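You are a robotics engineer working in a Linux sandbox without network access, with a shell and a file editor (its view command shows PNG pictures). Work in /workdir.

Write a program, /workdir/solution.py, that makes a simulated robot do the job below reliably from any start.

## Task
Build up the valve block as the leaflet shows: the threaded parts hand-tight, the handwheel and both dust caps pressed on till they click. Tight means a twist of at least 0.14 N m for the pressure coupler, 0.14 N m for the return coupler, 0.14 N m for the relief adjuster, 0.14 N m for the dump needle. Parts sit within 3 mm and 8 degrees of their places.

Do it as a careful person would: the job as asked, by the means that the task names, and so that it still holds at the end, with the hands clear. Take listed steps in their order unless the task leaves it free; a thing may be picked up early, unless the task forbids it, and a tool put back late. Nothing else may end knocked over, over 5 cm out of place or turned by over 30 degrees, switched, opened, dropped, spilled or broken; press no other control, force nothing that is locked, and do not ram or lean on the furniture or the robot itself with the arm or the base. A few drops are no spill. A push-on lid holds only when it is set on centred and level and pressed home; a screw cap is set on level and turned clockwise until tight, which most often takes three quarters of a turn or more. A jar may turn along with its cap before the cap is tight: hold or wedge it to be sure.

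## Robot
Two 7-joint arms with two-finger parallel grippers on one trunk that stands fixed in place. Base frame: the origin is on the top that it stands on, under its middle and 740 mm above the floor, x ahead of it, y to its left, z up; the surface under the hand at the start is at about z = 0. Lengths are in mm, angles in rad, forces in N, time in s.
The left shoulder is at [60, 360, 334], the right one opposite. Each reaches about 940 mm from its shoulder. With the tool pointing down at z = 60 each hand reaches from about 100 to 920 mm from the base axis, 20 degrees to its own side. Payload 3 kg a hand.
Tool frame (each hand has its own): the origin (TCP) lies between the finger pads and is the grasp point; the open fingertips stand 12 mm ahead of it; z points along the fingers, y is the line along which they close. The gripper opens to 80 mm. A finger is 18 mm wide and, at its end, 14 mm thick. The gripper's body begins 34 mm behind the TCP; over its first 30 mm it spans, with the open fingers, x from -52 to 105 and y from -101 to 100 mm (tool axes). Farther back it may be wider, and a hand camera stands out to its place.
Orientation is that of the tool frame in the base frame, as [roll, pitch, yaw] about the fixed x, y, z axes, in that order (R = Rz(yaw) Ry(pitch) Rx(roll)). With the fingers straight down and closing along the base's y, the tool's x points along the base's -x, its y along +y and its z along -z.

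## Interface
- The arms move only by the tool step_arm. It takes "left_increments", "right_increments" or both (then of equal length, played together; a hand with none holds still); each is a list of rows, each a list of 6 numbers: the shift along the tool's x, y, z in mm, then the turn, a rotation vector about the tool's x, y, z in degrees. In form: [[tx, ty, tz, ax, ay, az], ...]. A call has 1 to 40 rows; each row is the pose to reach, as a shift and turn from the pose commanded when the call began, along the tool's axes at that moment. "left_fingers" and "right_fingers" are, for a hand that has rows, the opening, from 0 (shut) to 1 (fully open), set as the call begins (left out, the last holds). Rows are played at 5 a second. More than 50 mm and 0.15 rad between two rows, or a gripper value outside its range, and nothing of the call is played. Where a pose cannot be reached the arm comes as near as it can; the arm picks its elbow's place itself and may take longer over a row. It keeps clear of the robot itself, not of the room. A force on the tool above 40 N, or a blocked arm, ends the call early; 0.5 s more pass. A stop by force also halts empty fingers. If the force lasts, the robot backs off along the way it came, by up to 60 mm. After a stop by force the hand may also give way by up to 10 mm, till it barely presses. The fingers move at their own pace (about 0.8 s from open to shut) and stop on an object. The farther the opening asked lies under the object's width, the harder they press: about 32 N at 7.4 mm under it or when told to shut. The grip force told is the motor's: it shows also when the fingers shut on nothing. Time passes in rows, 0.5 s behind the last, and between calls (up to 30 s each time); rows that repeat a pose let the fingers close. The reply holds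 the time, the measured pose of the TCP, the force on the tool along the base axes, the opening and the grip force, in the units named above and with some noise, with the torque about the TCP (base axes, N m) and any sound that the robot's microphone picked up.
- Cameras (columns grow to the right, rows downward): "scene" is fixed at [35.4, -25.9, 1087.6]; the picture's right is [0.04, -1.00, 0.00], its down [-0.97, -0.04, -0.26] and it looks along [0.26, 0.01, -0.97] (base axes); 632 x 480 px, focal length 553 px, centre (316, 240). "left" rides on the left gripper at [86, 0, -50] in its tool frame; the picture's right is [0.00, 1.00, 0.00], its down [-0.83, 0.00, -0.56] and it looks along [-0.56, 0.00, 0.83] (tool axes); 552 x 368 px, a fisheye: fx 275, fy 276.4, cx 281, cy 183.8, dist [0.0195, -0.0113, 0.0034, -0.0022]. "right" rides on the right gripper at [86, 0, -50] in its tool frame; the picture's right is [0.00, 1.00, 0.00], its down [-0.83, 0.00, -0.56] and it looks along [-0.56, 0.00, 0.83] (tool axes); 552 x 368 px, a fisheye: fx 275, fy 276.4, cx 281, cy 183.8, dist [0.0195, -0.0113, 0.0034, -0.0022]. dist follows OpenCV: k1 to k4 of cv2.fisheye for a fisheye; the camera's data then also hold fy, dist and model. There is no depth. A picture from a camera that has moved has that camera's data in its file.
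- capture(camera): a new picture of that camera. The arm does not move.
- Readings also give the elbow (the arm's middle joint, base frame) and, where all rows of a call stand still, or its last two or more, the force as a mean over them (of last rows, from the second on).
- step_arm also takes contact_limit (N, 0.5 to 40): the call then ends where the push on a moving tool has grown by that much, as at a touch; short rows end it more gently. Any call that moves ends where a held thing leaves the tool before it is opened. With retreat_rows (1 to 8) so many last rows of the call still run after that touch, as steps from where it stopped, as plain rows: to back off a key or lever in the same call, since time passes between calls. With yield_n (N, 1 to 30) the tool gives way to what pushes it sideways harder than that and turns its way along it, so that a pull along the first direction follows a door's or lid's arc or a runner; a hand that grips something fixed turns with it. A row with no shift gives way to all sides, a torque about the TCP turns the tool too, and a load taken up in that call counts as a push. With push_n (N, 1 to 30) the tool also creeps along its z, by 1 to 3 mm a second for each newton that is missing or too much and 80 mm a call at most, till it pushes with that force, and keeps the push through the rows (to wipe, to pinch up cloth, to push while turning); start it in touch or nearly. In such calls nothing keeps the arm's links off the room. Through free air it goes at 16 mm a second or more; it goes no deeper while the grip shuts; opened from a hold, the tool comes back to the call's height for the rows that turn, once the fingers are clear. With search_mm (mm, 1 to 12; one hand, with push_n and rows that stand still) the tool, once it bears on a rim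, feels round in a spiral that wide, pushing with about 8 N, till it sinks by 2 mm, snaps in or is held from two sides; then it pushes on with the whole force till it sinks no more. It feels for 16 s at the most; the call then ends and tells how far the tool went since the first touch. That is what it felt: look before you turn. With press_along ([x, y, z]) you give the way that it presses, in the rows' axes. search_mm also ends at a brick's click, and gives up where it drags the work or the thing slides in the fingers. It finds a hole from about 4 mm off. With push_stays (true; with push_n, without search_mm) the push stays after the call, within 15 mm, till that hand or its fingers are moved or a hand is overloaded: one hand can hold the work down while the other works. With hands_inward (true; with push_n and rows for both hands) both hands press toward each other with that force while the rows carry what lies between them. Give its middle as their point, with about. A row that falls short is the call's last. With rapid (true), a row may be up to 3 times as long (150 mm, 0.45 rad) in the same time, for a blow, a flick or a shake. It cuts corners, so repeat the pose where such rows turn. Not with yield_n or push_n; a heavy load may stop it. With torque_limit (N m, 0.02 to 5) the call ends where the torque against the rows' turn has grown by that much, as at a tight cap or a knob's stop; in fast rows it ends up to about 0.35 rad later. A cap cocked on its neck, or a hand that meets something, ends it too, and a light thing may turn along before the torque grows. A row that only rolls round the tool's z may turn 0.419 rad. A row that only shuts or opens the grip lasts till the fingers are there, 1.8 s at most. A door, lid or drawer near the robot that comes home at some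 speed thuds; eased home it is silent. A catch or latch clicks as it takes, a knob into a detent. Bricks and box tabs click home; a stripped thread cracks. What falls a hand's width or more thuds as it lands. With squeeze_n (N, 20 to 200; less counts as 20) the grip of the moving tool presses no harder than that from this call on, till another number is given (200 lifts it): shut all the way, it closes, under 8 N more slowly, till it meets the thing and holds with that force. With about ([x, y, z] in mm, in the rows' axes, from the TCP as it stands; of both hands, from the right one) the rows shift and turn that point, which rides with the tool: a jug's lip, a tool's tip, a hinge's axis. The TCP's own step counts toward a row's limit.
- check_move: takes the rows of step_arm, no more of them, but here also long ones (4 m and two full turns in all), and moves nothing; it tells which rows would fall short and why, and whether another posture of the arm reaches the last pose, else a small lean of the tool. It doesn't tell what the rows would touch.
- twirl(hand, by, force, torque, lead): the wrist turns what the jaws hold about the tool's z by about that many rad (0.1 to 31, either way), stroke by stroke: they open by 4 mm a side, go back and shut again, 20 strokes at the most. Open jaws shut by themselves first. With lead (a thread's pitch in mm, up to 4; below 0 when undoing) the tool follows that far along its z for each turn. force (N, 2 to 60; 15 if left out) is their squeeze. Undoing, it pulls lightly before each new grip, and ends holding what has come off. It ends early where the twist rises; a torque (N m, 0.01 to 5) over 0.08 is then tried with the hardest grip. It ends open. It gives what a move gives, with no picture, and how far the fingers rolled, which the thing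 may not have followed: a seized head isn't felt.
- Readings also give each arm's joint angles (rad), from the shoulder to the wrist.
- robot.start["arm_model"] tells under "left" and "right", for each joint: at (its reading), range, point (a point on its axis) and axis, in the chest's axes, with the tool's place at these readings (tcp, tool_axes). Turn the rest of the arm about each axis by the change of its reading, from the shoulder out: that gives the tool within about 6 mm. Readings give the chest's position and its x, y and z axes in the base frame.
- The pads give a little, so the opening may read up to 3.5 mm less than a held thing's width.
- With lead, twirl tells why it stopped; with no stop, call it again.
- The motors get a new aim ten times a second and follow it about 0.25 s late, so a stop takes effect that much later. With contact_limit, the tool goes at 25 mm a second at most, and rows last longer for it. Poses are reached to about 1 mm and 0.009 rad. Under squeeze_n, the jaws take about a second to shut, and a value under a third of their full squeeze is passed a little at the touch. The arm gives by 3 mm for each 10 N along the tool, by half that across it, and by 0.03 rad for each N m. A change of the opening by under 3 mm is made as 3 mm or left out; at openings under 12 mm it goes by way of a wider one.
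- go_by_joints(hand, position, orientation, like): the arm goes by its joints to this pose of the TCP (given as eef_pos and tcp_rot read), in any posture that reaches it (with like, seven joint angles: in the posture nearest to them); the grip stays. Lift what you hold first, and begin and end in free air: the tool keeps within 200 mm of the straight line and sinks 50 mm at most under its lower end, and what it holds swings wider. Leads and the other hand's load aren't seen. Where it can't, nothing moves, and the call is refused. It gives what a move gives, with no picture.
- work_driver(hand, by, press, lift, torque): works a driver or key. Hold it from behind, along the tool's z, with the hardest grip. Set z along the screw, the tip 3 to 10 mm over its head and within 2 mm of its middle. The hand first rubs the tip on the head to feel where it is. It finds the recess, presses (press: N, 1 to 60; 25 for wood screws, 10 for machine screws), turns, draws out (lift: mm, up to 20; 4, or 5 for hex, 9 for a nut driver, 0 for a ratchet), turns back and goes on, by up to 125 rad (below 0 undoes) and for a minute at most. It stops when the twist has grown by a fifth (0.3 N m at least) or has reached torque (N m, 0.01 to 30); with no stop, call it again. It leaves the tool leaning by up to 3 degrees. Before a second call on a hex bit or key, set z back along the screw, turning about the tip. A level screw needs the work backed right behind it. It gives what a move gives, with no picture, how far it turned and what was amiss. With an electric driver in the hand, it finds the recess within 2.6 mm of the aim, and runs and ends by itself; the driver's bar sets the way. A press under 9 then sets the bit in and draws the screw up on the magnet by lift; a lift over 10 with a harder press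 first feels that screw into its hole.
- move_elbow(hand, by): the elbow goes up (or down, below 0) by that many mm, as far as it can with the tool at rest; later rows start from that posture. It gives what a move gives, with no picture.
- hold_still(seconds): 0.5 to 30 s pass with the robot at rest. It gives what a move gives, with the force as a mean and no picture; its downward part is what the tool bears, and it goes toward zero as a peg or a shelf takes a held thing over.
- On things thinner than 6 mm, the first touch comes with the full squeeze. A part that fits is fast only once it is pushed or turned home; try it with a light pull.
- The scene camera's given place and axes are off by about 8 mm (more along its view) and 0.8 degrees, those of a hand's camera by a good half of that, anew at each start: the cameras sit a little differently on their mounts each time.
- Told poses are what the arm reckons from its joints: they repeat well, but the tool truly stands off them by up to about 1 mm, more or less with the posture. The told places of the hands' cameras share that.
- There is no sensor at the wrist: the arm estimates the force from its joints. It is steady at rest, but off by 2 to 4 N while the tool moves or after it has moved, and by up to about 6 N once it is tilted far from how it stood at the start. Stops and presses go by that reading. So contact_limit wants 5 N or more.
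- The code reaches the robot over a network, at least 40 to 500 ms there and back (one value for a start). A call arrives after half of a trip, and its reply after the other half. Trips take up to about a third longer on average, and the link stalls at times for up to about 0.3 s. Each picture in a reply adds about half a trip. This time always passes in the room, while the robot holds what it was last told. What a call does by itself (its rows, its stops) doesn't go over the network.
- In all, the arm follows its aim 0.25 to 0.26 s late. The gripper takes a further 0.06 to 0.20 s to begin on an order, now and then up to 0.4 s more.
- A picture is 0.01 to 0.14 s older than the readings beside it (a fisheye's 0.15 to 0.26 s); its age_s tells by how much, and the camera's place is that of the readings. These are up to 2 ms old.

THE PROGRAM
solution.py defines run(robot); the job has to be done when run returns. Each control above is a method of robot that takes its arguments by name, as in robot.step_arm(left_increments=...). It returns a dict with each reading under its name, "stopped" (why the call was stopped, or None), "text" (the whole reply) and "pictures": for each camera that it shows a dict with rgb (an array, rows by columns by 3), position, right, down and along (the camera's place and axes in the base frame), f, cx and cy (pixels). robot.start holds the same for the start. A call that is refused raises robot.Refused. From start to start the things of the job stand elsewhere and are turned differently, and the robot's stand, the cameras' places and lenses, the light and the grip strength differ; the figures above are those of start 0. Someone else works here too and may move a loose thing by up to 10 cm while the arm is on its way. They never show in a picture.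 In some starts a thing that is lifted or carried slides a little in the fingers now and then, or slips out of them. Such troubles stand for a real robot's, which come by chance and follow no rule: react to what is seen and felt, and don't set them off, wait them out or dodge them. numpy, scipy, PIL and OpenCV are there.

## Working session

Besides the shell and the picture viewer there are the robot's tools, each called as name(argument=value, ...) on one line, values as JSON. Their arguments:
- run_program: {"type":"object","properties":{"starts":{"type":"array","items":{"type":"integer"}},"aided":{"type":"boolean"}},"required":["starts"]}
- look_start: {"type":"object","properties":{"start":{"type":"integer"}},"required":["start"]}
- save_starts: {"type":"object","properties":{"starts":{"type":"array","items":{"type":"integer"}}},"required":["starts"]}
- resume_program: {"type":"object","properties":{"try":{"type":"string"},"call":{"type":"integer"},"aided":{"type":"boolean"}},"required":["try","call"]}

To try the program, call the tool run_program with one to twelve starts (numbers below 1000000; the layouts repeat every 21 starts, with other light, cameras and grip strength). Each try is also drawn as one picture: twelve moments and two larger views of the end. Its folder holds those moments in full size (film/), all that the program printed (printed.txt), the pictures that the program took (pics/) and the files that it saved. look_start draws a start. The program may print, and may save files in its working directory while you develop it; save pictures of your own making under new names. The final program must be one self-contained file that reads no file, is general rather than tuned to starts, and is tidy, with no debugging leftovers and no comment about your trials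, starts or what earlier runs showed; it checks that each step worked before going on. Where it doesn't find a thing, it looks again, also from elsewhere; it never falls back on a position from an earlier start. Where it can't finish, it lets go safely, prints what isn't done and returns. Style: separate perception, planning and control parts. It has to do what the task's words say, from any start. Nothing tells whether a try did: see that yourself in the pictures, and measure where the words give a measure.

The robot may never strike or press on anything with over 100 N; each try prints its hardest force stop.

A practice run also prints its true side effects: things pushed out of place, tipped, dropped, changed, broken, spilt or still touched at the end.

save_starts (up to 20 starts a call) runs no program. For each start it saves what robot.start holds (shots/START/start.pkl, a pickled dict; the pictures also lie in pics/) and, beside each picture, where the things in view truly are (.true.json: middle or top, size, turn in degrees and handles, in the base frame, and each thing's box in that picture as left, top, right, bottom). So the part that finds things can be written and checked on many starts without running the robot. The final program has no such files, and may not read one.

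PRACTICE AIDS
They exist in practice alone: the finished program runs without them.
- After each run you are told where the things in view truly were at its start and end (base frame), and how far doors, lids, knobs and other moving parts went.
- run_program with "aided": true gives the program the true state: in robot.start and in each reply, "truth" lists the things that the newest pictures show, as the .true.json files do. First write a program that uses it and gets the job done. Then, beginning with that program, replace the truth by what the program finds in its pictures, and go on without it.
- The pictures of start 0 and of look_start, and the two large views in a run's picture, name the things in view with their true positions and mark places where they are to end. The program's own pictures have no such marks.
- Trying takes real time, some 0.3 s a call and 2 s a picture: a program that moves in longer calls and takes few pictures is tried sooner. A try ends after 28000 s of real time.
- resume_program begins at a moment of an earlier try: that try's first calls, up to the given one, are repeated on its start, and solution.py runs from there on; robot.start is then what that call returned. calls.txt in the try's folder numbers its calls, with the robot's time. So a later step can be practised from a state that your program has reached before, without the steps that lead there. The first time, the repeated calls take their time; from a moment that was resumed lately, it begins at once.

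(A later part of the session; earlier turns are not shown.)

View /workdir/v/s0.png

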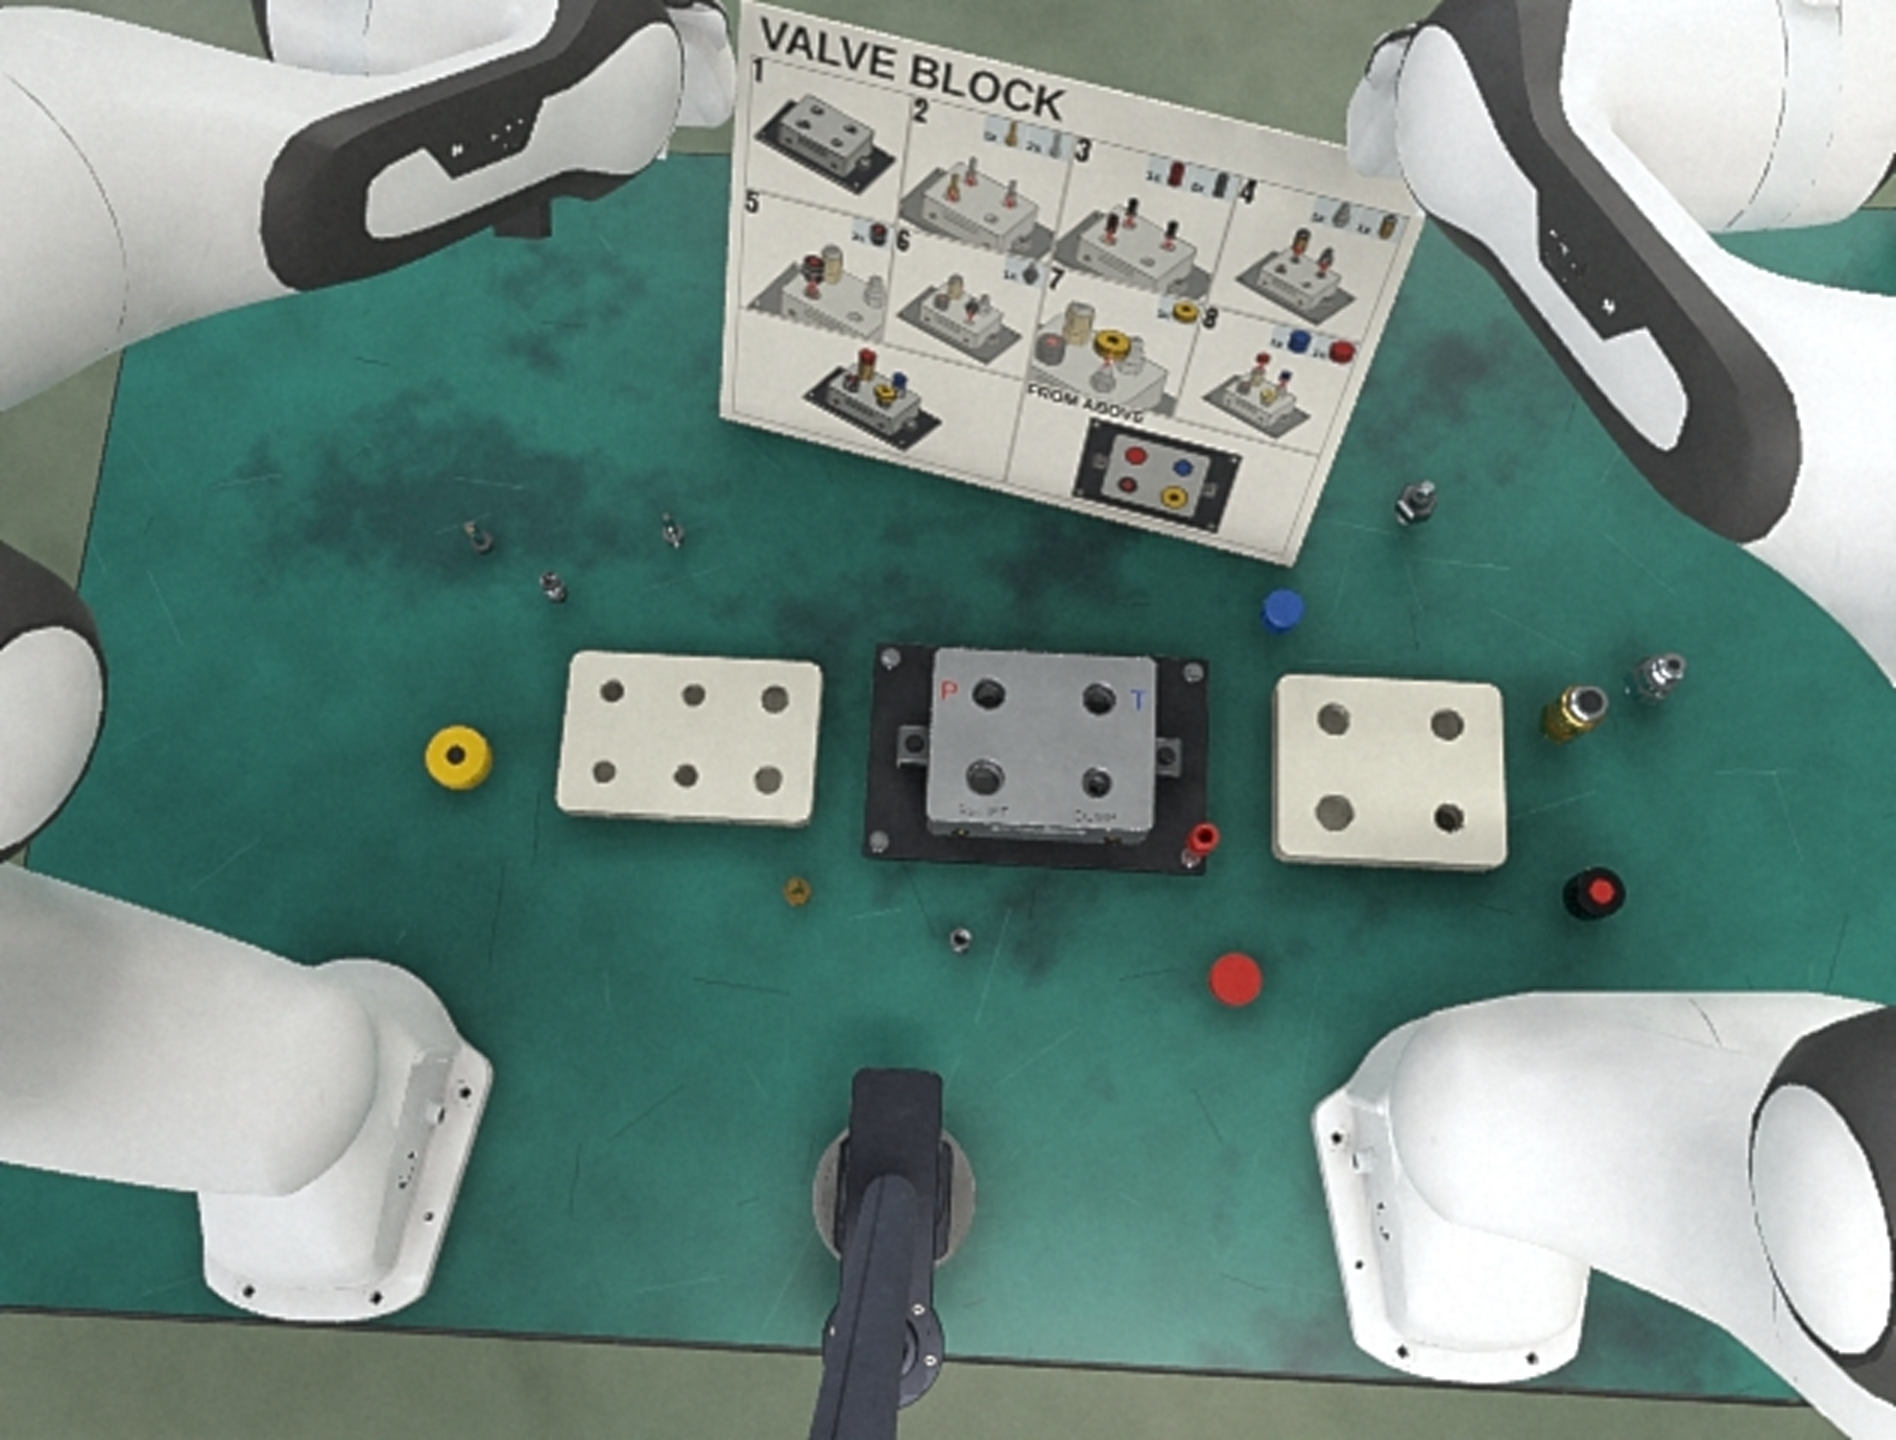

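View /workdir/v/sc0.png

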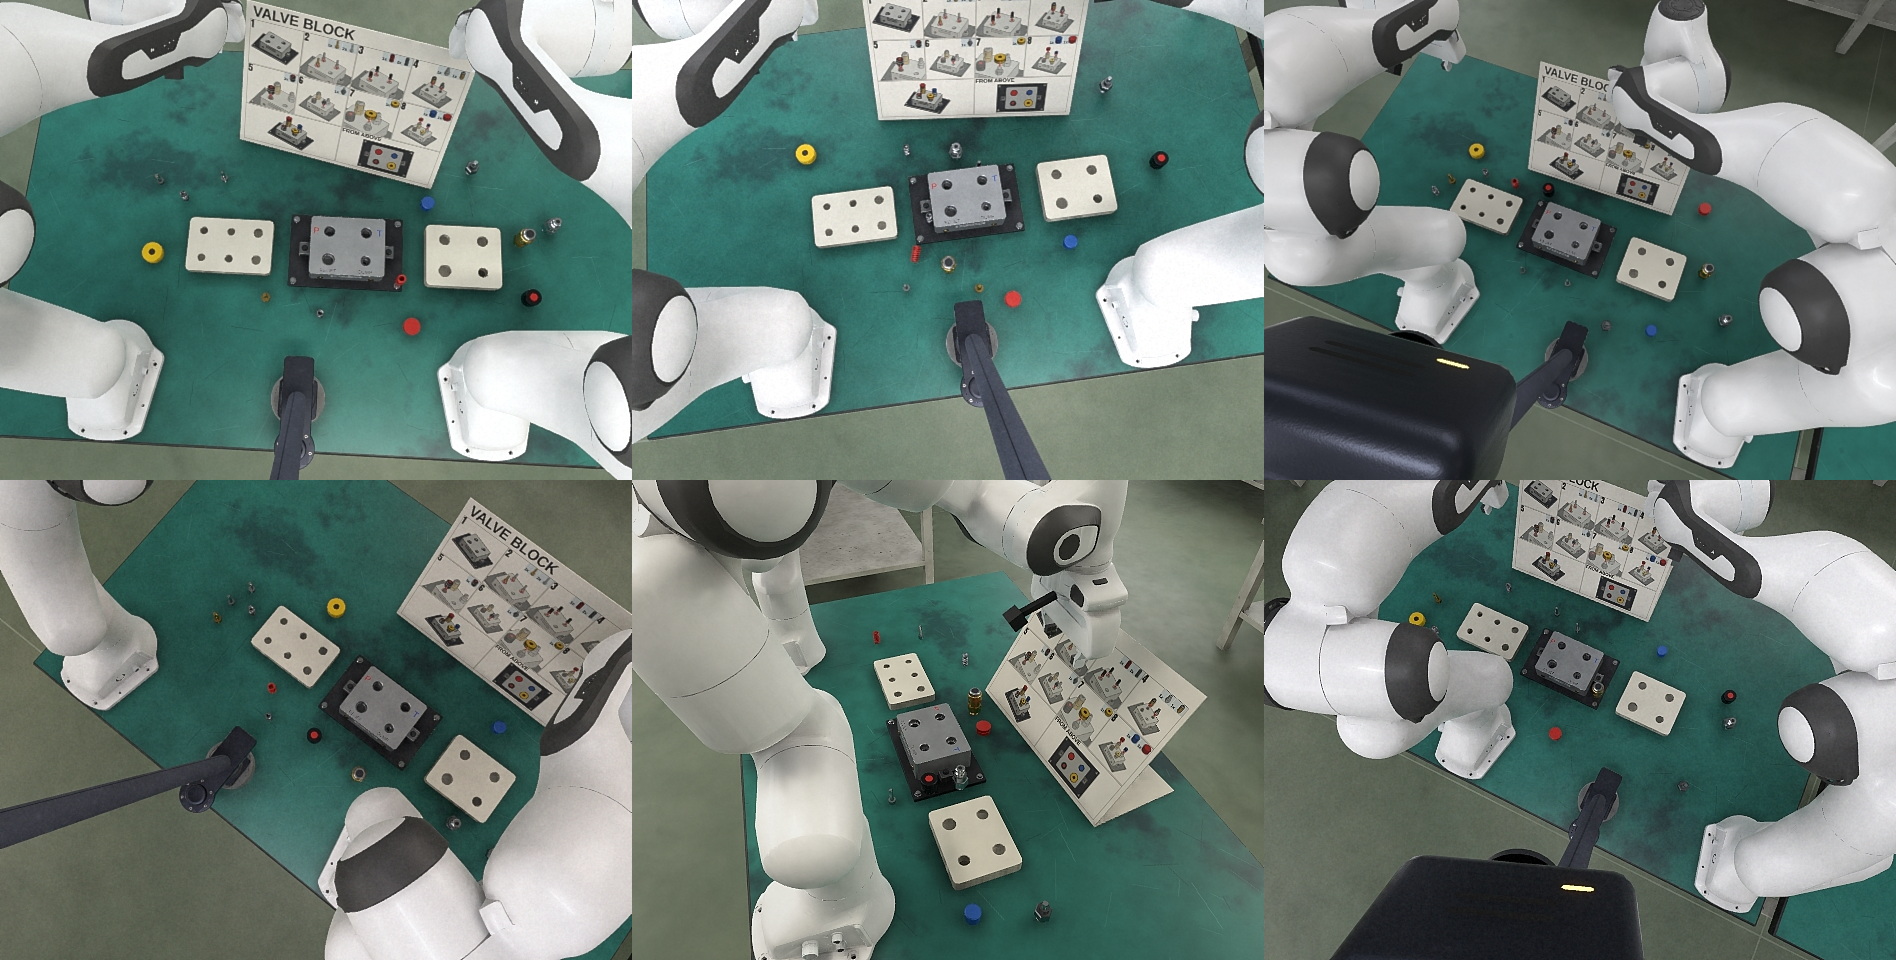

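View /workdir/v/sc6.png

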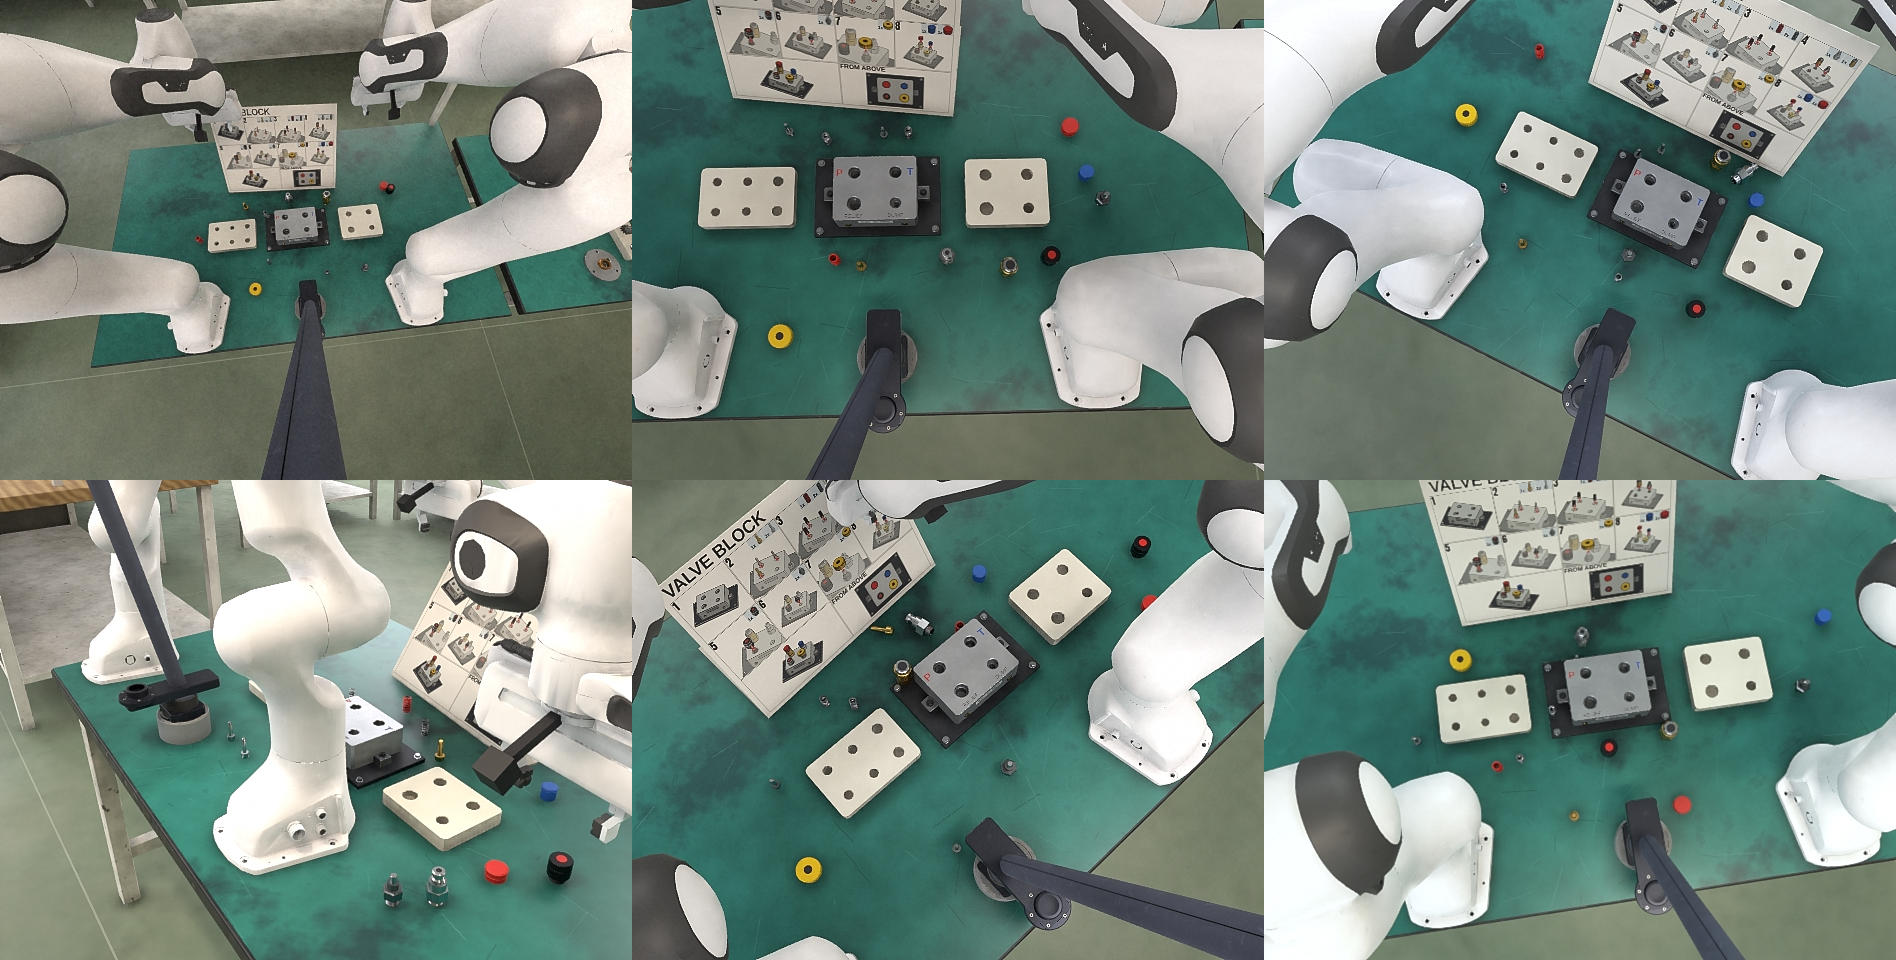

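View /workdir/v/sc12.png

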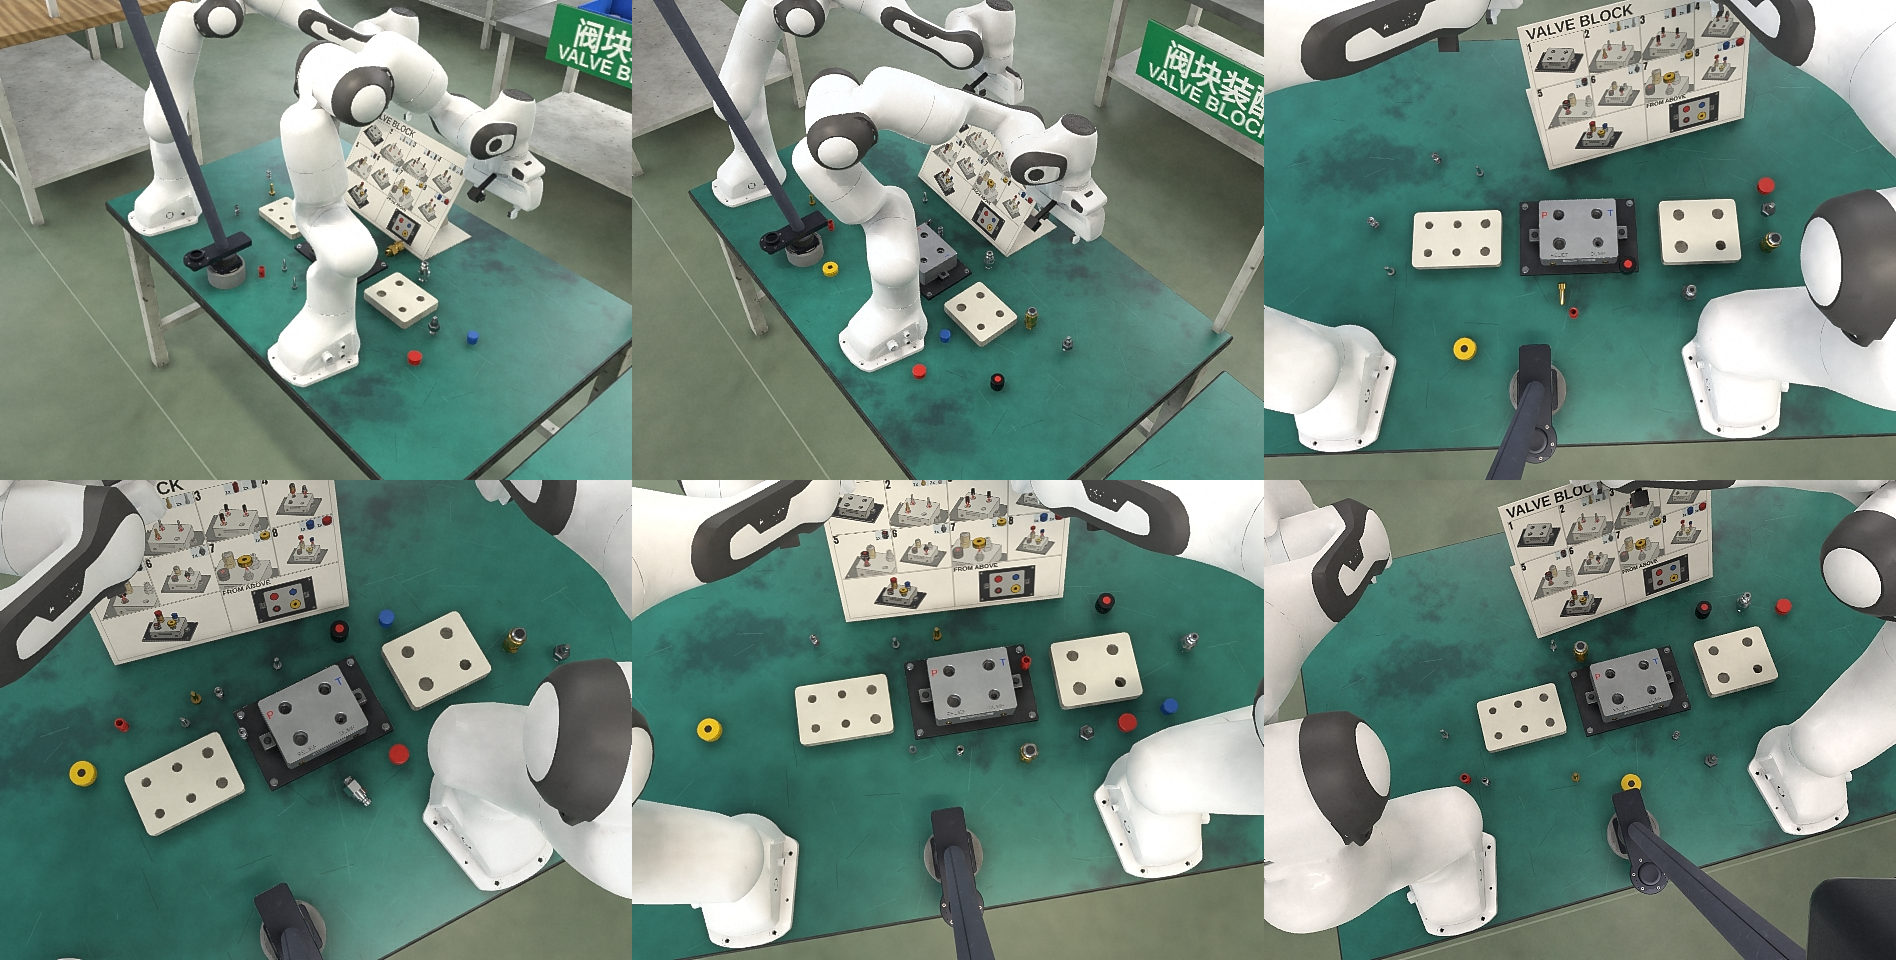

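save_starts(starts=[20,21,22,23,24,25,26,27,28,29,30,31,32,33,34,35,36,37,38,39])

```text
shots/20: start.pkl, pics/000_scene.true.json, pics/000_right.true.json, pics/000_left.true.json
shots/21: start.pkl, pics/000_scene.true.json, pics/000_right.true.json, pics/000_left.true.json
shots/22: start.pkl, pics/000_scene.true.json, pics/000_right.true.json, pics/000_left.true.json
shots/23: start.pkl, pics/000_scene.true.json, pics/000_right.true.json, pics/000_left.true.json
shots/24: start.pkl, pics/000_scene.true.json, pics/000_right.true.json, pics/000_left.true.json
shots/25: start.pkl, pics/000_scene.true.json, pics/000_right.true.json, pics/000_left.true.json
shots/26: start.pkl, pics/000_scene.true.json, pics/000_right.true.json, pics/000_left.true.json
shots/27: start.pkl, pics/000_scene.true.json, pics/000_right.true.json, pics/000_left.true.json
shots/28: start.pkl, pics/000_scene.true.json, pics/000_right.true.json, pics/000_left.true.json
shots/29: start.pkl, pics/000_scene.true.json, pics/000_right.true.json, pics/000_left.true.json
shots/30: start.pkl, pics/000_scene.true.json, pics/000_right.true.json, pics/000_left.true.json
shots/31: start.pkl, pics/000_scene.true.json, pics/000_right.true.json, pics/000_left.true.json
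shots/32: start.pkl, pics/000_scene.true.json, pics/000_right.true.json, pics/000_left.true.json
shots/33: start.pkl, pics/000_scene.true.json, pics/000_right.true.json, pics/000_left.true.json
shots/34: start.pkl, pics/000_scene.true.json, pics/000_right.true.json, pics/000_left.true.json
shots/35: start.pkl, pics/000_scene.true.json, pics/000_right.true.json, pics/000_left.true.json
shots/36: start.pkl, pics/000_scene.true.json, pics/000_right.true.json, pics/000_left.true.json
shots/37: start.pkl, pics/000_scene.true.json, pics/000_right.true.json, pics/000_left.true.json
shots/38: start.pkl, pics/000_scene.true.json, pics/000_right.true.json, pics/000_left.true.json
shots/39: start.pkl, pics/000_scene.true.json, pics/000_right.true.json, pics/000_left.true.json
```

```bash
cd /workdir; cat > show.py <<'E'
import json,sys,pickle,glob,os
L={}
for s in range(40):
    if not os.path.exists(f'shots/{s}'): continue
    d=pickle.load(open(f'shots/{s}/start.pkl','rb'))
    for c in('scene','left','right'):
        t=json.load(open(f'shots/{s}/pics/000_{c}.true.json'))['things']
        for x in t:
            L.setdefault(s%21,{})[(x['name'],tuple(int(a) for a in x['centre']))]=x
    if s in(0,21,1,22,9,30): print(s,d['left_eef_pos'], d['right_eef_pos'], d['pictures']['scene']['position'],d['pictures']['scene']['f'],d['pictures']['left']['f'],d['pictures']['left']['position'])
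for l in sorted(L):
    v=L[l]
    parts=[x for x in v.values() if x['name'] not in('leaflet','poppet board','coupler board')]
    print(l,len(parts),[ (x['name'],x['centre'],x['yaw'],x['size'] if x['name']=='leaflet' else '') for x in v.values() if x['name'] in('leaflet','poppet board','coupler board')])
    for x in parts:
        if x['tilt']: print('      ',x)
E
python3 show.py
```

```text
0 [580.2, 213.4, 269.1] [503.3, -296.6, 366.7] [  35.4  -25.9 1087.6] 553.4 275.0 [493.  213.7 320. ]
1 [495.7, 272.5, 354.5] [565.6, -255.2, 322.9] [ -30.7   38.7 1067.7] 527.3 275.0 [410.1 271.2 405.4]
9 [577.5, -54.8, 314.3] [68.5, -779.5, 298.4] [ -374.  -1071.2   663.4] 655.3 275.0 [492.  -53.3 365.1]
21 [652.4, 214.2, 346.1] [502.7, -334.4, 286.5] [ -52.5   -2.9 1056.9] 451.1 275.0 [564.9 213.8 396.9]
22 [520.1, 287.5, 297.0] [630.5, -215.9, 350.5] [  23.8   59.6 1057.7] 401.6 275.0 [435.3 286.4 348. ]
30 [577.1, -28.3, 330.1] [370.3, -419.0, 354.6] [-140.8  -63.7 1434.4] 659.4 275.0 [491.4 -26.9 381. ]
0 13 [('leaflet', [577.0, -69.0, 133.0], -103.0, [420.0, 193.0, 265.0]), ('poppet board', [290.0, 155.0, 10.0], -90.0, ''), ('coupler board', [290.0, -315.0, 12.0], -90.0, '')]
1 13 [('leaflet', [580.0, -86.0, 133.0], -96.0, [420.0, 193.0, 265.0]), ('poppet board', [290.0, 205.0, 10.0], -90.0, ''), ('coupler board', [290.0, -265.0, 12.0], -90.0, '')]
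       {'name': 'relief spring', 'centre': [195.0, 88.0, 8.0], 'size': [17.0, 17.0, 32.0], 'yaw': -108.0, 'tilt': 90, 'foot_top_z': [-4.0, 20.0]}
2 13 [('leaflet', [546.0, 96.0, 133.0], -88.0, [420.0, 193.0, 265.0]), ('coupler board', [290.0, -115.0, 12.0], -90.0, ''), ('poppet board', [290.0, 355.0, 10.0], -90.0, '')]
3 13 [('leaflet', [584.0, -285.0, 133.0], -91.0, [420.0, 193.0, 265.0]), ('coupler board', [290.0, -415.0, 12.0], -90.0, ''), ('poppet board', [290.0, 55.0, 10.0], -90.0, '')]
4 14 [('leaflet', [584.0, -138.0, 133.0], -84.0, [420.0, 193.0, 265.0]), ('coupler board', [290.0, -315.0, 12.0], -90.0, ''), ('leaflet', [583.0, -138.0, 133.0], -84.0, [420.0, 193.0, 265.0]), ('poppet board', [290.0, 155.0, 10.0], -90.0, '')]
5 13 [('leaflet', [593.0, 297.0, 133.0], -88.0, [420.0, 193.0, 265.0]), ('poppet board', [290.0, 455.0, 10.0], -90.0, ''), ('coupler board', [290.0, -15.0, 12.0], -90.0, '')]
6 13 [('leaflet', [562.0, 56.0, 133.0], -94.0, [420.0, 193.0, 265.0]), ('poppet board', [290.0, 255.0, 10.0], -90.0, ''), ('coupler board', [290.0, -215.0, 12.0], -90.0, '')]
7 13 [('leaflet', [563.0, 77.0, 133.0], -96.0, [420.0, 193.0, 265.0]), ('coupler board', [290.0, -215.0, 12.0], -90.0, ''), ('poppet board', [290.0, 255.0, 10.0], -90.0, '')]
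8 15 [('leaflet', [552.0, 37.0, 133.0], -91.0, [420.0, 193.0, 265.0]), ('poppet board', [290.0, 255.0, 10.0], -90.0, '')]
       {'name': 'return coupler', 'centre': [423.0, -101.0, 13.0], 'size': [27.0, 31.0, 56.0], 'yaw': 57.0, 'tilt': 97, 'foot_top_z': [-10.0, 37.0], 'box': [274, -111, 316, -68]}
       {'name': 'return coupler', 'centre': [422.0, -101.0, 13.0], 'size': [27.0, 31.0, 56.0], 'yaw': 57.0, 'tilt': 97, 'foot_top_z': [-10.0, 37.0], 'box': [159, -101, 207, -46]}
9 13 [('leaflet', [553.0, -255.0, 133.0], -97.0, [420.0, 193.0, 265.0]), ('coupler board', [240.0, -465.0, 12.0], -90.0, '')]
10 13 [('leaflet', [576.0, -75.0, 133.0], -86.0, [420.0, 193.0, 265.0]), ('coupler board', [290.0, -415.0, 12.0], -90.0, ''), ('poppet board', [290.0, 55.0, 10.0], -90.0, '')]
       {'name': 'relief poppet', 'centre': [459.0, -130.0, 7.0], 'size': [17.0, 17.0, 42.0], 'yaw': 127.0, 'tilt': 98, 'foot_top_z': [-6.0, 20.0], 'box': [358, 30, 383, 63]}
       {'name': 'return coupler', 'centre': [419.0, -186.0, 13.0], 'size': [27.0, 31.0, 56.0], 'yaw': 96.0, 'tilt': 97, 'foot_top_z': [-10.0, 37.0], 'box': [313, -14, 345, 36]}
11 13 [('leaflet', [565.0, 71.0, 133.0], -89.0, [420.0, 193.0, 265.0]), ('poppet board', [290.0, 255.0, 10.0], -90.0, ''), ('coupler board', [290.0, -215.0, 12.0], -90.0, '')]
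12 13 [('leaflet', [565.0, -79.0, 133.0], -93.0, [420.0, 193.0, 265.0]), ('coupler board', [290.0, -365.0, 12.0], -90.0, ''), ('poppet board', [290.0, 105.0, 10.0], -90.0, '')]
       {'name': 'pressure coupler', 'centre': [424.0, -207.0, 15.0], 'size': [30.0, 31.0, 66.0], 'yaw': 96.0, 'tilt': 90, 'foot_top_z': [-7.0, 36.0], 'box': [455, 116, 484, 165]}
       {'name': 'relief adjuster', 'centre': [180.0, -165.0, 16.0], 'size': [32.0, 32.0, 38.0], 'yaw': -93.0, 'tilt': 90, 'foot_top_z': [-5.0, 37.0], 'box': [495, -45, 549, 15]}
13 13 [('leaflet', [528.0, -151.0, 133.0], -91.0, [420.0, 193.0, 265.0]), ('coupler board', [240.0, -465.0, 12.0], -90.0, '')]
       {'name': 'check spring', 'centre': [332.0, -122.0, 7.0], 'size': [14.0, 14.0, 32.0], 'yaw': 91.0, 'tilt': 90, 'foot_top_z': [-2.0, 15.0], 'box': [525, 58, 543, 84]}
14 15 [('leaflet', [578.0, -206.0, 133.0], -76.0, [420.0, 193.0, 265.0]), ('poppet board', [290.0, 155.0, 10.0], -90.0, ''), ('coupler board', [290.0, -315.0, 12.0], -90.0, '')]
       {'name': 'relief poppet', 'centre': [177.0, -46.0, 7.0], 'size': [17.0, 17.0, 42.0], 'yaw': -84.0, 'tilt': 98, 'foot_top_z': [-8.0, 22.0], 'box': [453, -95, 493, -55]}
15 13 [('leaflet', [586.0, -145.0, 133.0], -102.0, [420.0, 193.0, 265.0]), ('coupler board', [290.0, -415.0, 12.0], -90.0, ''), ('poppet board', [290.0, 55.0, 10.0], -90.0, '')]
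       {'name': 'return coupler', 'centre': [150.0, -190.0, 13.0], 'size': [27.0, 31.0, 56.0], 'yaw': -71.0, 'tilt': 97, 'foot_top_z': [-10.0, 37.0], 'box': [460, -34, 500, 21]}
16 14 [('leaflet', [552.0, -82.0, 133.0], -92.0, [420.0, 193.0, 265.0]), ('coupler board', [290.0, -315.0, 12.0], -90.0, ''), ('poppet board', [290.0, 155.0, 10.0], -90.0, '')]
17 12 [('leaflet', [575.0, -121.0, 133.0], -84.0, [420.0, 193.0, 265.0]), ('poppet board', [290.0, 155.0, 10.0], -90.0, ''), ('coupler board', [290.0, -315.0, 12.0], -90.0, '')]
18 13 [('leaflet', [597.0, 74.0, 133.0], -81.0, [420.0, 193.0, 265.0]), ('coupler board', [290.0, -215.0, 12.0], -90.0, ''), ('poppet board', [290.0, 255.0, 10.0], -90.0, '')]
19 13 [('leaflet', [606.0, -162.0, 133.0], -81.0, [420.0, 193.0, 265.0]), ('coupler board', [290.0, -415.0, 12.0], -90.0, ''), ('poppet board', [290.0, 55.0, 10.0], -90.0, '')]
       {'name': 'relief adjuster', 'centre': [294.0, -314.0, 16.0], 'size': [32.0, 32.0, 38.0], 'yaw': -180.0, 'tilt': 90, 'foot_top_z': [-1.0, 33.0], 'box': [328, 47, 365, 76]}
20 13 [('leaflet', [565.0, 1.0, 133.0], -96.0, [420.0, 193.0, 265.0]), ('poppet board', [290.0, 355.0, 10.0], -90.0, ''), ('coupler board', [290.0, -115.0, 12.0], -90.0, '')]
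```

```bash
cd /workdir; mkdir -p dev; cat > dev/base.py <<'E'
import numpy as np, cv2, time, pickle, os
from scipy.spatial.transform import Rotation as Rot
np.set_printoptions(precision=2,suppress=True,linewidth=200)
DOWN=np.diag([-1.,1.,-1.])
def Rz(a): return Rot.from_euler('z',a,degrees=True).as_matrix()
def Ry(a): return Rot.from_euler('y',a,degrees=True).as_matrix()
def Rx(a): return Rot.from_euler('x',a,degrees=True).as_matrix()
CAM=np.array([86.,0,-50]); ALONG=np.array([-0.56,0,0.83])
class X:
    def __init__(s,robot):
        s.r=robot; s.last=robot.start; s.shots=[]
    def pose(s,h):
        return np.array(s.last[h+'_eef_pos'],float),Rot.from_euler('xyz',s.last[h+'_tcp_rot']).as_matrix()
    def call(s,name,**k):
        t=time.time()
        s.last=getattr(s.r,name)(**k); s.dt=time.time()-t
        return s.last
    def rows(s,h,p,R,step=45,rstep=0.14):
        p0,R0=s.pose(h)
        d=R0.T@(np.array(p)-p0); rv=Rot.from_matrix(R0.T@R).as_rotvec()
        n=int(max(1,np.ceil(np.linalg.norm(d)/step),np.ceil(np.linalg.norm(rv)/rstep)))
        return [list(map(float,np.r_[d*k/n,np.degrees(rv)*k/n])) for k in range(1,n+1)]
    def move(s,h,p,R,f=None,step=45,**k):
        a={h+'_increments':s.rows(h,p,R,step)}
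        if f is not None: a[h+'_fingers']=f
        s.call('step_arm',**a,**k)
        q,Q=s.pose(h)
        print('move',h,np.array(p),'err',q-p,round(np.degrees(Rot.from_matrix(R.T@Q).magnitude()),2),s.last['stopped'],'t',s.last['clock'],'real',round(s.dt,2),'J',s.last[h+'_joint angles'],'F',s.last[h+'_contact_force'],s.last[h+'_width'])
    def snap(s,h,tag=''):
        r=s.call('capture',camera=h)
        pic=dict(r['pictures'][h]); pic['tag']=tag; pic['hand']=h
        if h!='scene': pic['p'],pic['R']=s.pose(h)
        pic['truth']=r.get('truth')
        s.shots.append(pic); return pic
    def save(s,name='shots.pkl'):
        pickle.dump(s.shots,open(name,'wb'))
    def look(s,h,target,dist,yaw=0,pitch=0):
        R=Rz(yaw)@Ry(pitch)@DOWN
        c=np.array(target)-dist*(R@ALONG)
        s.move(h,c-R@CAM,R)
E
cat > dev/e1.py <<'E'
def run(robot):
    x=X(robot)
    print(os.getcwd(), os.listdir('.'), robot.start.get('truth'))
    x.move('left',[400,400,300],DOWN)
    print(x.last.keys(), x.last['text'], x.last.get('pictures',{}).keys())
    x.move('right',[350,-100,366],DOWN)
    x.move('right',[380,-70,200],Ry(-25)@DOWN)
    x.snap('right','leaflet')
    print(x.last.keys(), x.last['text'],x.dt)
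    x.move('right',[440,30,200],Rz(-13)@Ry(-25)@DOWN); x.snap('right','leaflet')
    x.move('right',[400,-140,200],Rz(-13)@Ry(-25)@DOWN); x.snap('right','leaflet')
    x.move('right',[410,10,130],Rz(-13)@Ry(-25)@DOWN); x.snap('right','leaflet')
    x.move('right',[380,-140,130],Rz(-13)@Ry(-25)@DOWN); x.snap('right','leaflet')
    x.move('right',[300,-80,130],DOWN); x.snap('right','block')
    x.move('right',[290,-80,90],DOWN); x.snap('right','block')
    x.move('right',[330,-80,120],Ry(30)@DOWN); x.snap('right','block')
    x.move('right',[330,-80,250],DOWN); x.snap('right','block')
    x.move('right',[331,-460,250],DOWN); x.snap('right','c')
    x.move('right',[320,-460,100],DOWN); x.snap('right','c')
    x.move('right',[460,-335,100],DOWN); x.snap('right','c')
    x.move('left',[400,260,80],DOWN); x.snap('left','c')
    x.snap('scene')
    x.save()
E
cat dev/base.py dev/e1.py > solution.py
```

```text
(no output)
```

run_program(starts=[0], aided=true)

```text
start 0: the program crashed; ended at 5 s after 4 calls; force stops 0; side effects: none; picture: runs/003_start0/film.png
truly, at the start (base frame, mm): check poppet middle [424.0, 314.0, 21.0], turned -2.0 degrees; check spring middle [391.0, 259.0, 16.0], turned 79.0 degrees; check poppet middle [437.0, 181.0, 21.0], turned 113.0 degrees; check spring middle [161.0, -33.0, 16.0], turned -72.0 degrees; relief poppet middle [190.0, 76.0, 21.0], turned 13.0 degrees; relief spring middle [235.0, -189.0, 26.0], turned 8.0 degrees; pressure coupler middle [331.0, -434.0, 33.0], turned -158.0 degrees; return coupler middle [362.0, -494.0, 28.0], turned 168.0 degrees; relief adjuster middle [212.0, -446.0, 19.0], turned 11.0 degrees; dump needle middle [480.0, -335.0, 28.0], turned -171.0 degrees; pressure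 dust cap middle [146.0, -213.0, 9.0], turned 122.0 degrees; return dust cap middle [400.0, -244.0, 12.0], turned -155.0 degrees; dump handwheel middle [269.0, 311.0, 9.0], turned -121.0 degrees; leaflet middle [577.0, -69.0, 133.0], turned -103.0 degrees; poppet board middle [290.0, 155.0, 10.0], turned -90.0 degrees; coupler board middle [290.0, -315.0, 12.0], turned -90.0 degrees
truly, at the end (base frame, mm): check poppet middle [424.0, 314.0, 21.0], turned -2.0 degrees; check spring middle [391.0, 259.0, 16.0], turned 79.0 degrees; check poppet middle [437.0, 181.0, 21.0], turned 113.0 degrees; check spring middle [161.0, -33.0, 16.0], turned -72.0 degrees; relief poppet middle [190.0, 76.0, 21.0], turned 13.0 degrees; pressure coupler middle [331.0, -434.0, 33.0], turned -158.0 degrees; return coupler middle [362.0, -494.0, 28.0], turned 168.0 degrees; dump needle middle [480.0, -335.0, 28.0], turned -171.0 degrees; pressure dust cap middle [146.0, -213.0, 9.0], turned 122.0 degrees; return dust cap middle [400.0, -244.0, 12.0], turned -155.0 degrees; dump handwheel middle [269.0, 311.0, 9.0], turned -121.0 degrees; leaflet middle [577.0, -69.0, 133.0], turned -103.0 degrees; poppet board middle [290.0, 155.0, 10.0], turned -90.0 degrees; coupler board middle [290.0, -315.0, 12.0], turned -90.0 degrees
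 {'name': 'coupler board', 'centre': [290.0, -315.0, 12.0], 'size': [150.0, 124.0, 24.0], 'yaw': -90.0, 'tilt': 0, 'foot_top_z': [0.0, 24.0]}]
move left [400 400 300] err [-0.2  0.2  0.3] 0.15 None t 1.9 real 1.03 J [0.009, -0.623, -0.124, 2.744, -0.084, 1.018, -0.051] F [-0.6, -1.2, 1.0] 80.0
dict_keys(['stopped', 'text', 'clock', 'left_eef_pos', 'left_tcp_rot', 'left_contact_force', 'left_moment', 'left_width', 'left_gripper_force', 'left_joint angles', 'left_elbow', 'right_eef_pos', 'right_tcp_rot', 'right_contact_force', 'right_moment', 'right_width', 'right_gripper_force', 'right_joint angles', 'right_elbow', "left joints allow a turn about the tool's z of", 'chest position', 'chest axes', 'truth', 'pictures']) clock: 1.9
left_eef_pos: [399.8, 400.2, 300.3]
left_tcp_rot: [-3.14, 0.002, -3.141]
left_contact_force: [-0.6, -1.2, 1.0]
left_moment: [0.23, 0.05, -0.05]
left_width: 80.0
left_gripper_force: 0.1
left_joint angles: [0.009, -0.623, -0.124, 2.744, -0.084, 1.018, -0.051]
left_elbow: [-58.1, 371.0, 639.0]
right_eef_pos: [503.4, -296.3, 366.7]
right_tcp_rot: [-3.141, -0.002, -3.14]
right_contact_force: [1.5, 0.0, -0.4]
right_moment: [-0.04, 0.24, -0.03]
right_width: 80.0
right_gripper_force: 0.0
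right_joint angles: [0.052, -0.328, 0.084, 2.328, 0.03, 1.14, 0.117]
right_elbow: [36.1, -354.1, 660.0]
left joints allow a turn about the tool's z of: [4.538, -3.142]
chest position: [0.0, -0.2, 333.9]
chest axes: [[1.0, 0.0002, 0.0], [-0.0002, 1.0, 0.0], [0.0, 0.0, 1.0]] dict_keys([])
move right [ 350 -100  366] err [-0.1  0.2 -0.5] 0.24 None t 3.7 real 0.89 J [0.279, -0.56, 0.4, 2.489, 0.22, 1.187, 0.539] F [1.9, 0.7, -1.5] 80.0
move right [380 -70 200] err [ 0.2 -0.2  0.9] 0.29 None t 5.0 real 0.64 J [-0.145, -0.33, 0.976, 2.798, -0.209, 0.243, 1.047] F [0.3, 0.9, -1.1] 80.0
Traceback (most recent call last):
  File "solution.py", line 48, in run
    x.snap('right','leaflet')
    ~~~~~~^^^^^^^^^^^^^^^^^^^
  File "solution.py", line 32, in snap
    if h!='scene': pic['p'],pic['R']=s.pose(h)
                                     ~~~~~~^^^
  File "solution.py", line 13, in pose
    return np.array(s.last[h+'_eef_pos'],float),Rot.from_euler('xyz',s.last[h+'_tcp_rot']).as_matrix()
                    ~~~~~~^^^^^^^^^^^^^^
KeyError: 'right_eef_pos'
```

```bash
cd /workdir; python3 - <<'E'
s=open('dev/base.py').read()
s=s.replace("s.last=getattr(s.r,name)(**k); s.dt=time.time()-t\n        return s.last","r=getattr(s.r,name)(**k); s.dt=time.time()-t\n        if 'left_eef_pos' in r: s.last=r\n        return r")
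open('dev/base.py','w').write(s)
s=open('dev/e1.py').read()
s=s.replace("    print(os.getcwd(), os.listdir('.'), robot.start.get('truth'))\n","").replace("    print(x.last.keys(), x.last['text'], x.last.get('pictures',{}).keys())\n","").replace("print(x.last.keys(), x.last['text'],x.dt)","r=x.call('capture',camera='right');print(r.keys(),r['text'],x.dt,[ (k,v) for k,v in r['pictures']['right'].items() if k!='rgb'])")
open('dev/e1.py','w').write(s)
E
cat dev/base.py dev/e1.py > solution.py
```

```text
(no output)
```

run_program(starts=[0], aided=true)

```text
start 0: the program ran to its end; ended at 25 s after 30 calls; force stops 0; side effects: none; picture: runs/004_start0/film.png
truly, at the start (base frame, mm): check poppet middle [424.0, 314.0, 21.0], turned -2.0 degrees; check spring middle [391.0, 259.0, 16.0], turned 79.0 degrees; check poppet middle [437.0, 181.0, 21.0], turned 113.0 degrees; check spring middle [161.0, -33.0, 16.0], turned -72.0 degrees; relief poppet middle [190.0, 76.0, 21.0], turned 13.0 degrees; relief spring middle [235.0, -189.0, 26.0], turned 8.0 degrees; pressure coupler middle [331.0, -434.0, 33.0], turned -158.0 degrees; return coupler middle [362.0, -494.0, 28.0], turned 168.0 degrees; relief adjuster middle [212.0, -446.0, 19.0], turned 11.0 degrees; dump needle middle [480.0, -335.0, 28.0], turned -171.0 degrees; pressure dust cap middle [146.0, -213.0, 9.0], turned 122.0 degrees; return dust cap middle [400.0, -244.0, 12.0], turned -155.0 degrees; dump handwheel middle [269.0, 311.0, 9.0], turned -121.0 degrees; leaflet middle [577.0, -69.0, 133.0], turned -103.0 degrees; poppet board middle [290.0, 155.0, 10.0], turned -90.0 degrees; coupler board middle [290.0, -315.0, 12.0], turned -90.0 degrees
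truly, at the end (base frame, mm): check poppet middle [424.0, 314.0, 21.0], turned -2.0 degrees; check spring middle [391.0, 259.0, 16.0], turned 79.0 degrees; check poppet middle [437.0, 181.0, 21.0], turned 113.0 degrees; check spring middle [161.0, -33.0, 16.0], turned -72.0 degrees; relief poppet middle [190.0, 76.0, 21.0], turned 13.0 degrees; relief spring middle [235.0, -189.0, 26.0], turned 8.0 degrees; pressure coupler middle [331.0, -434.0, 33.0], turned -158.0 degrees; return coupler middle [362.0, -494.0, 28.0], turned 168.0 degrees; dump needle middle [480.0, -335.0, 28.0], turned -171.0 degrees; pressure dust cap middle [146.0, -213.0, 9.0], turned 122.0 degrees; return dust cap middle [400.0, -244.0, 12.0], turned -155.0 degrees; dump handwheel middle [269.0, 311.0, 9.0], turned -121.0 degrees; poppet board middle [290.0, 155.0, 10.0], turned -90.0 degrees; coupler board middle [290.0, -315.0, 12.0], turned -90.0 degrees; leaflet middle [577.0, -69.0, 133.0], turned -103.0 degrees
0] 80.0
move right [ 350 -100  366] err [-0.1  0.2 -0.5] 0.24 None t 3.7 real 0.64 J [0.279, -0.56, 0.4, 2.489, 0.22, 1.187, 0.539] F [1.9, 0.7, -1.5] 80.0
move right [380 -70 200] err [ 0.2 -0.2  0.9] 0.29 None t 5.0 real 0.55 J [-0.145, -0.33, 0.976, 2.798, -0.209, 0.243, 1.047] F [0.3, 0.9, -1.1] 80.0
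dict_keys(['stopped', 'text', 'taken', 'truth', 'pictures']) taken 0.957348108291626 [('position', array([281.1, -69.5, 211. ])), ('right', array([0., 1., 0.])), ('down', array([ 0.51, -0.  ,  0.86])), ('along', array([ 0.86, -0.  , -0.51])), ('f', 275.0), ('cx', 281.0), ('cy', 183.8), ('fy', 276.4), ('dist', array([ 0.02, -0.01,  0.  , -0.  ])), ('model', 'fisheye'), ('age_s', 0.19)]
move right [440  30 200] err [-1.   0.7 -0.2] 0.21 None t 6.6 real 0.78 J [-1.1, -0.316, 1.962, 2.372, -0.225, 0.461, 1.328] F [-0.1, -0.2, -1.4] 80.0
move right [ 400 -140  200] err [0.8 0.7 0.1] 0.38 None t 8.1 real 0.67 J [-0.162, -0.387, 0.86, 2.868, -0.182, 0.265, 1.091] F [0.7, -0.2, -0.9] 80.0
move right [410  10 130] err [ 0.9 -1.  -0.3] 0.3 None t 9.8 real 0.91 J [-1.216, -0.408, 2.121, 2.485, -0.222, 0.278, 1.407] F [0.7, -1.3, -0.5] 80.0
move right [ 380 -140  130] err [-1.4  0.  -0.7] 0.2 None t 11.5 real 0.66 J [-0.719, -0.349, 1.443, 2.904, -0.37, 0.038, 1.353] F [0.9, 0.3, -1.8] 80.0
move right [300 -80 130] err [ 0.6 -0.2  0.1] 0.55 None t 12.9 real 0.71 J [0.15, -0.127, 0.763, 2.827, 0.218, 0.407, 0.71] F [0.1, -0.3, -0.9] 80.0
move right [290 -80  90] err [0.  0.8 0.2] 0.41 None t 13.9 real 0.48 J [0.072, 0.059, 0.773, 2.833, -0.166, 0.274, 0.998] F [1.3, 0.9, -1.6] 80.0
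move right [330 -80 120] err [ 0.3 -0.5  0.2] 0.38 None t 15.4 real 0.6 J [-0.103, 0.209, 0.77, 2.485, 0.225, 0.929, 0.517] F [0.8, 0.3, -1.4] 80.0
move right [330 -80 250] err [-0.5 -1.2  0.2] 0.35 None t 16.8 real 0.65 J [0.056, -0.501, 0.764, 2.676, 0.447, 0.888, 0.461] F [0.6, -0.1, -0.7] 80.0
move right [ 331 -460  250] err [1.7 1.2 1. ] 0.36 None t 19.3 real 1.14 J [-0.394, -0.749, 0.052, 2.96, 0.049, 0.935, -0.387] F [1.2, 1.5, -1.0] 80.0
move right [ 320 -460  100] err [-0.4 -1.7  0.3] 0.51 None t 21.4 real 0.91 J [-1.265, -0.353, 1.204, 3.03, 0.941, 0.4, -0.986] F [-0.5, 0.0, 0.3] 80.0
move right [ 460 -335  100] err [ 0.  -0.1 -0.2] 0.49 None t 23.0 real 0.65 J [-1.674, -0.38, 1.894, 2.667, 0.822, 0.49, -0.511] F [-0.5, 0.7, -0.6] 80.0
move left [400 260  80] err [-0.9  0.1 -0.5] 0.15 None t 24.9 real 0.67 J [0.192, 0.066, 0.087, 2.859, -0.035, 0.218, 0.312] F [0.8, 0.0, 0.9] 80.0
```

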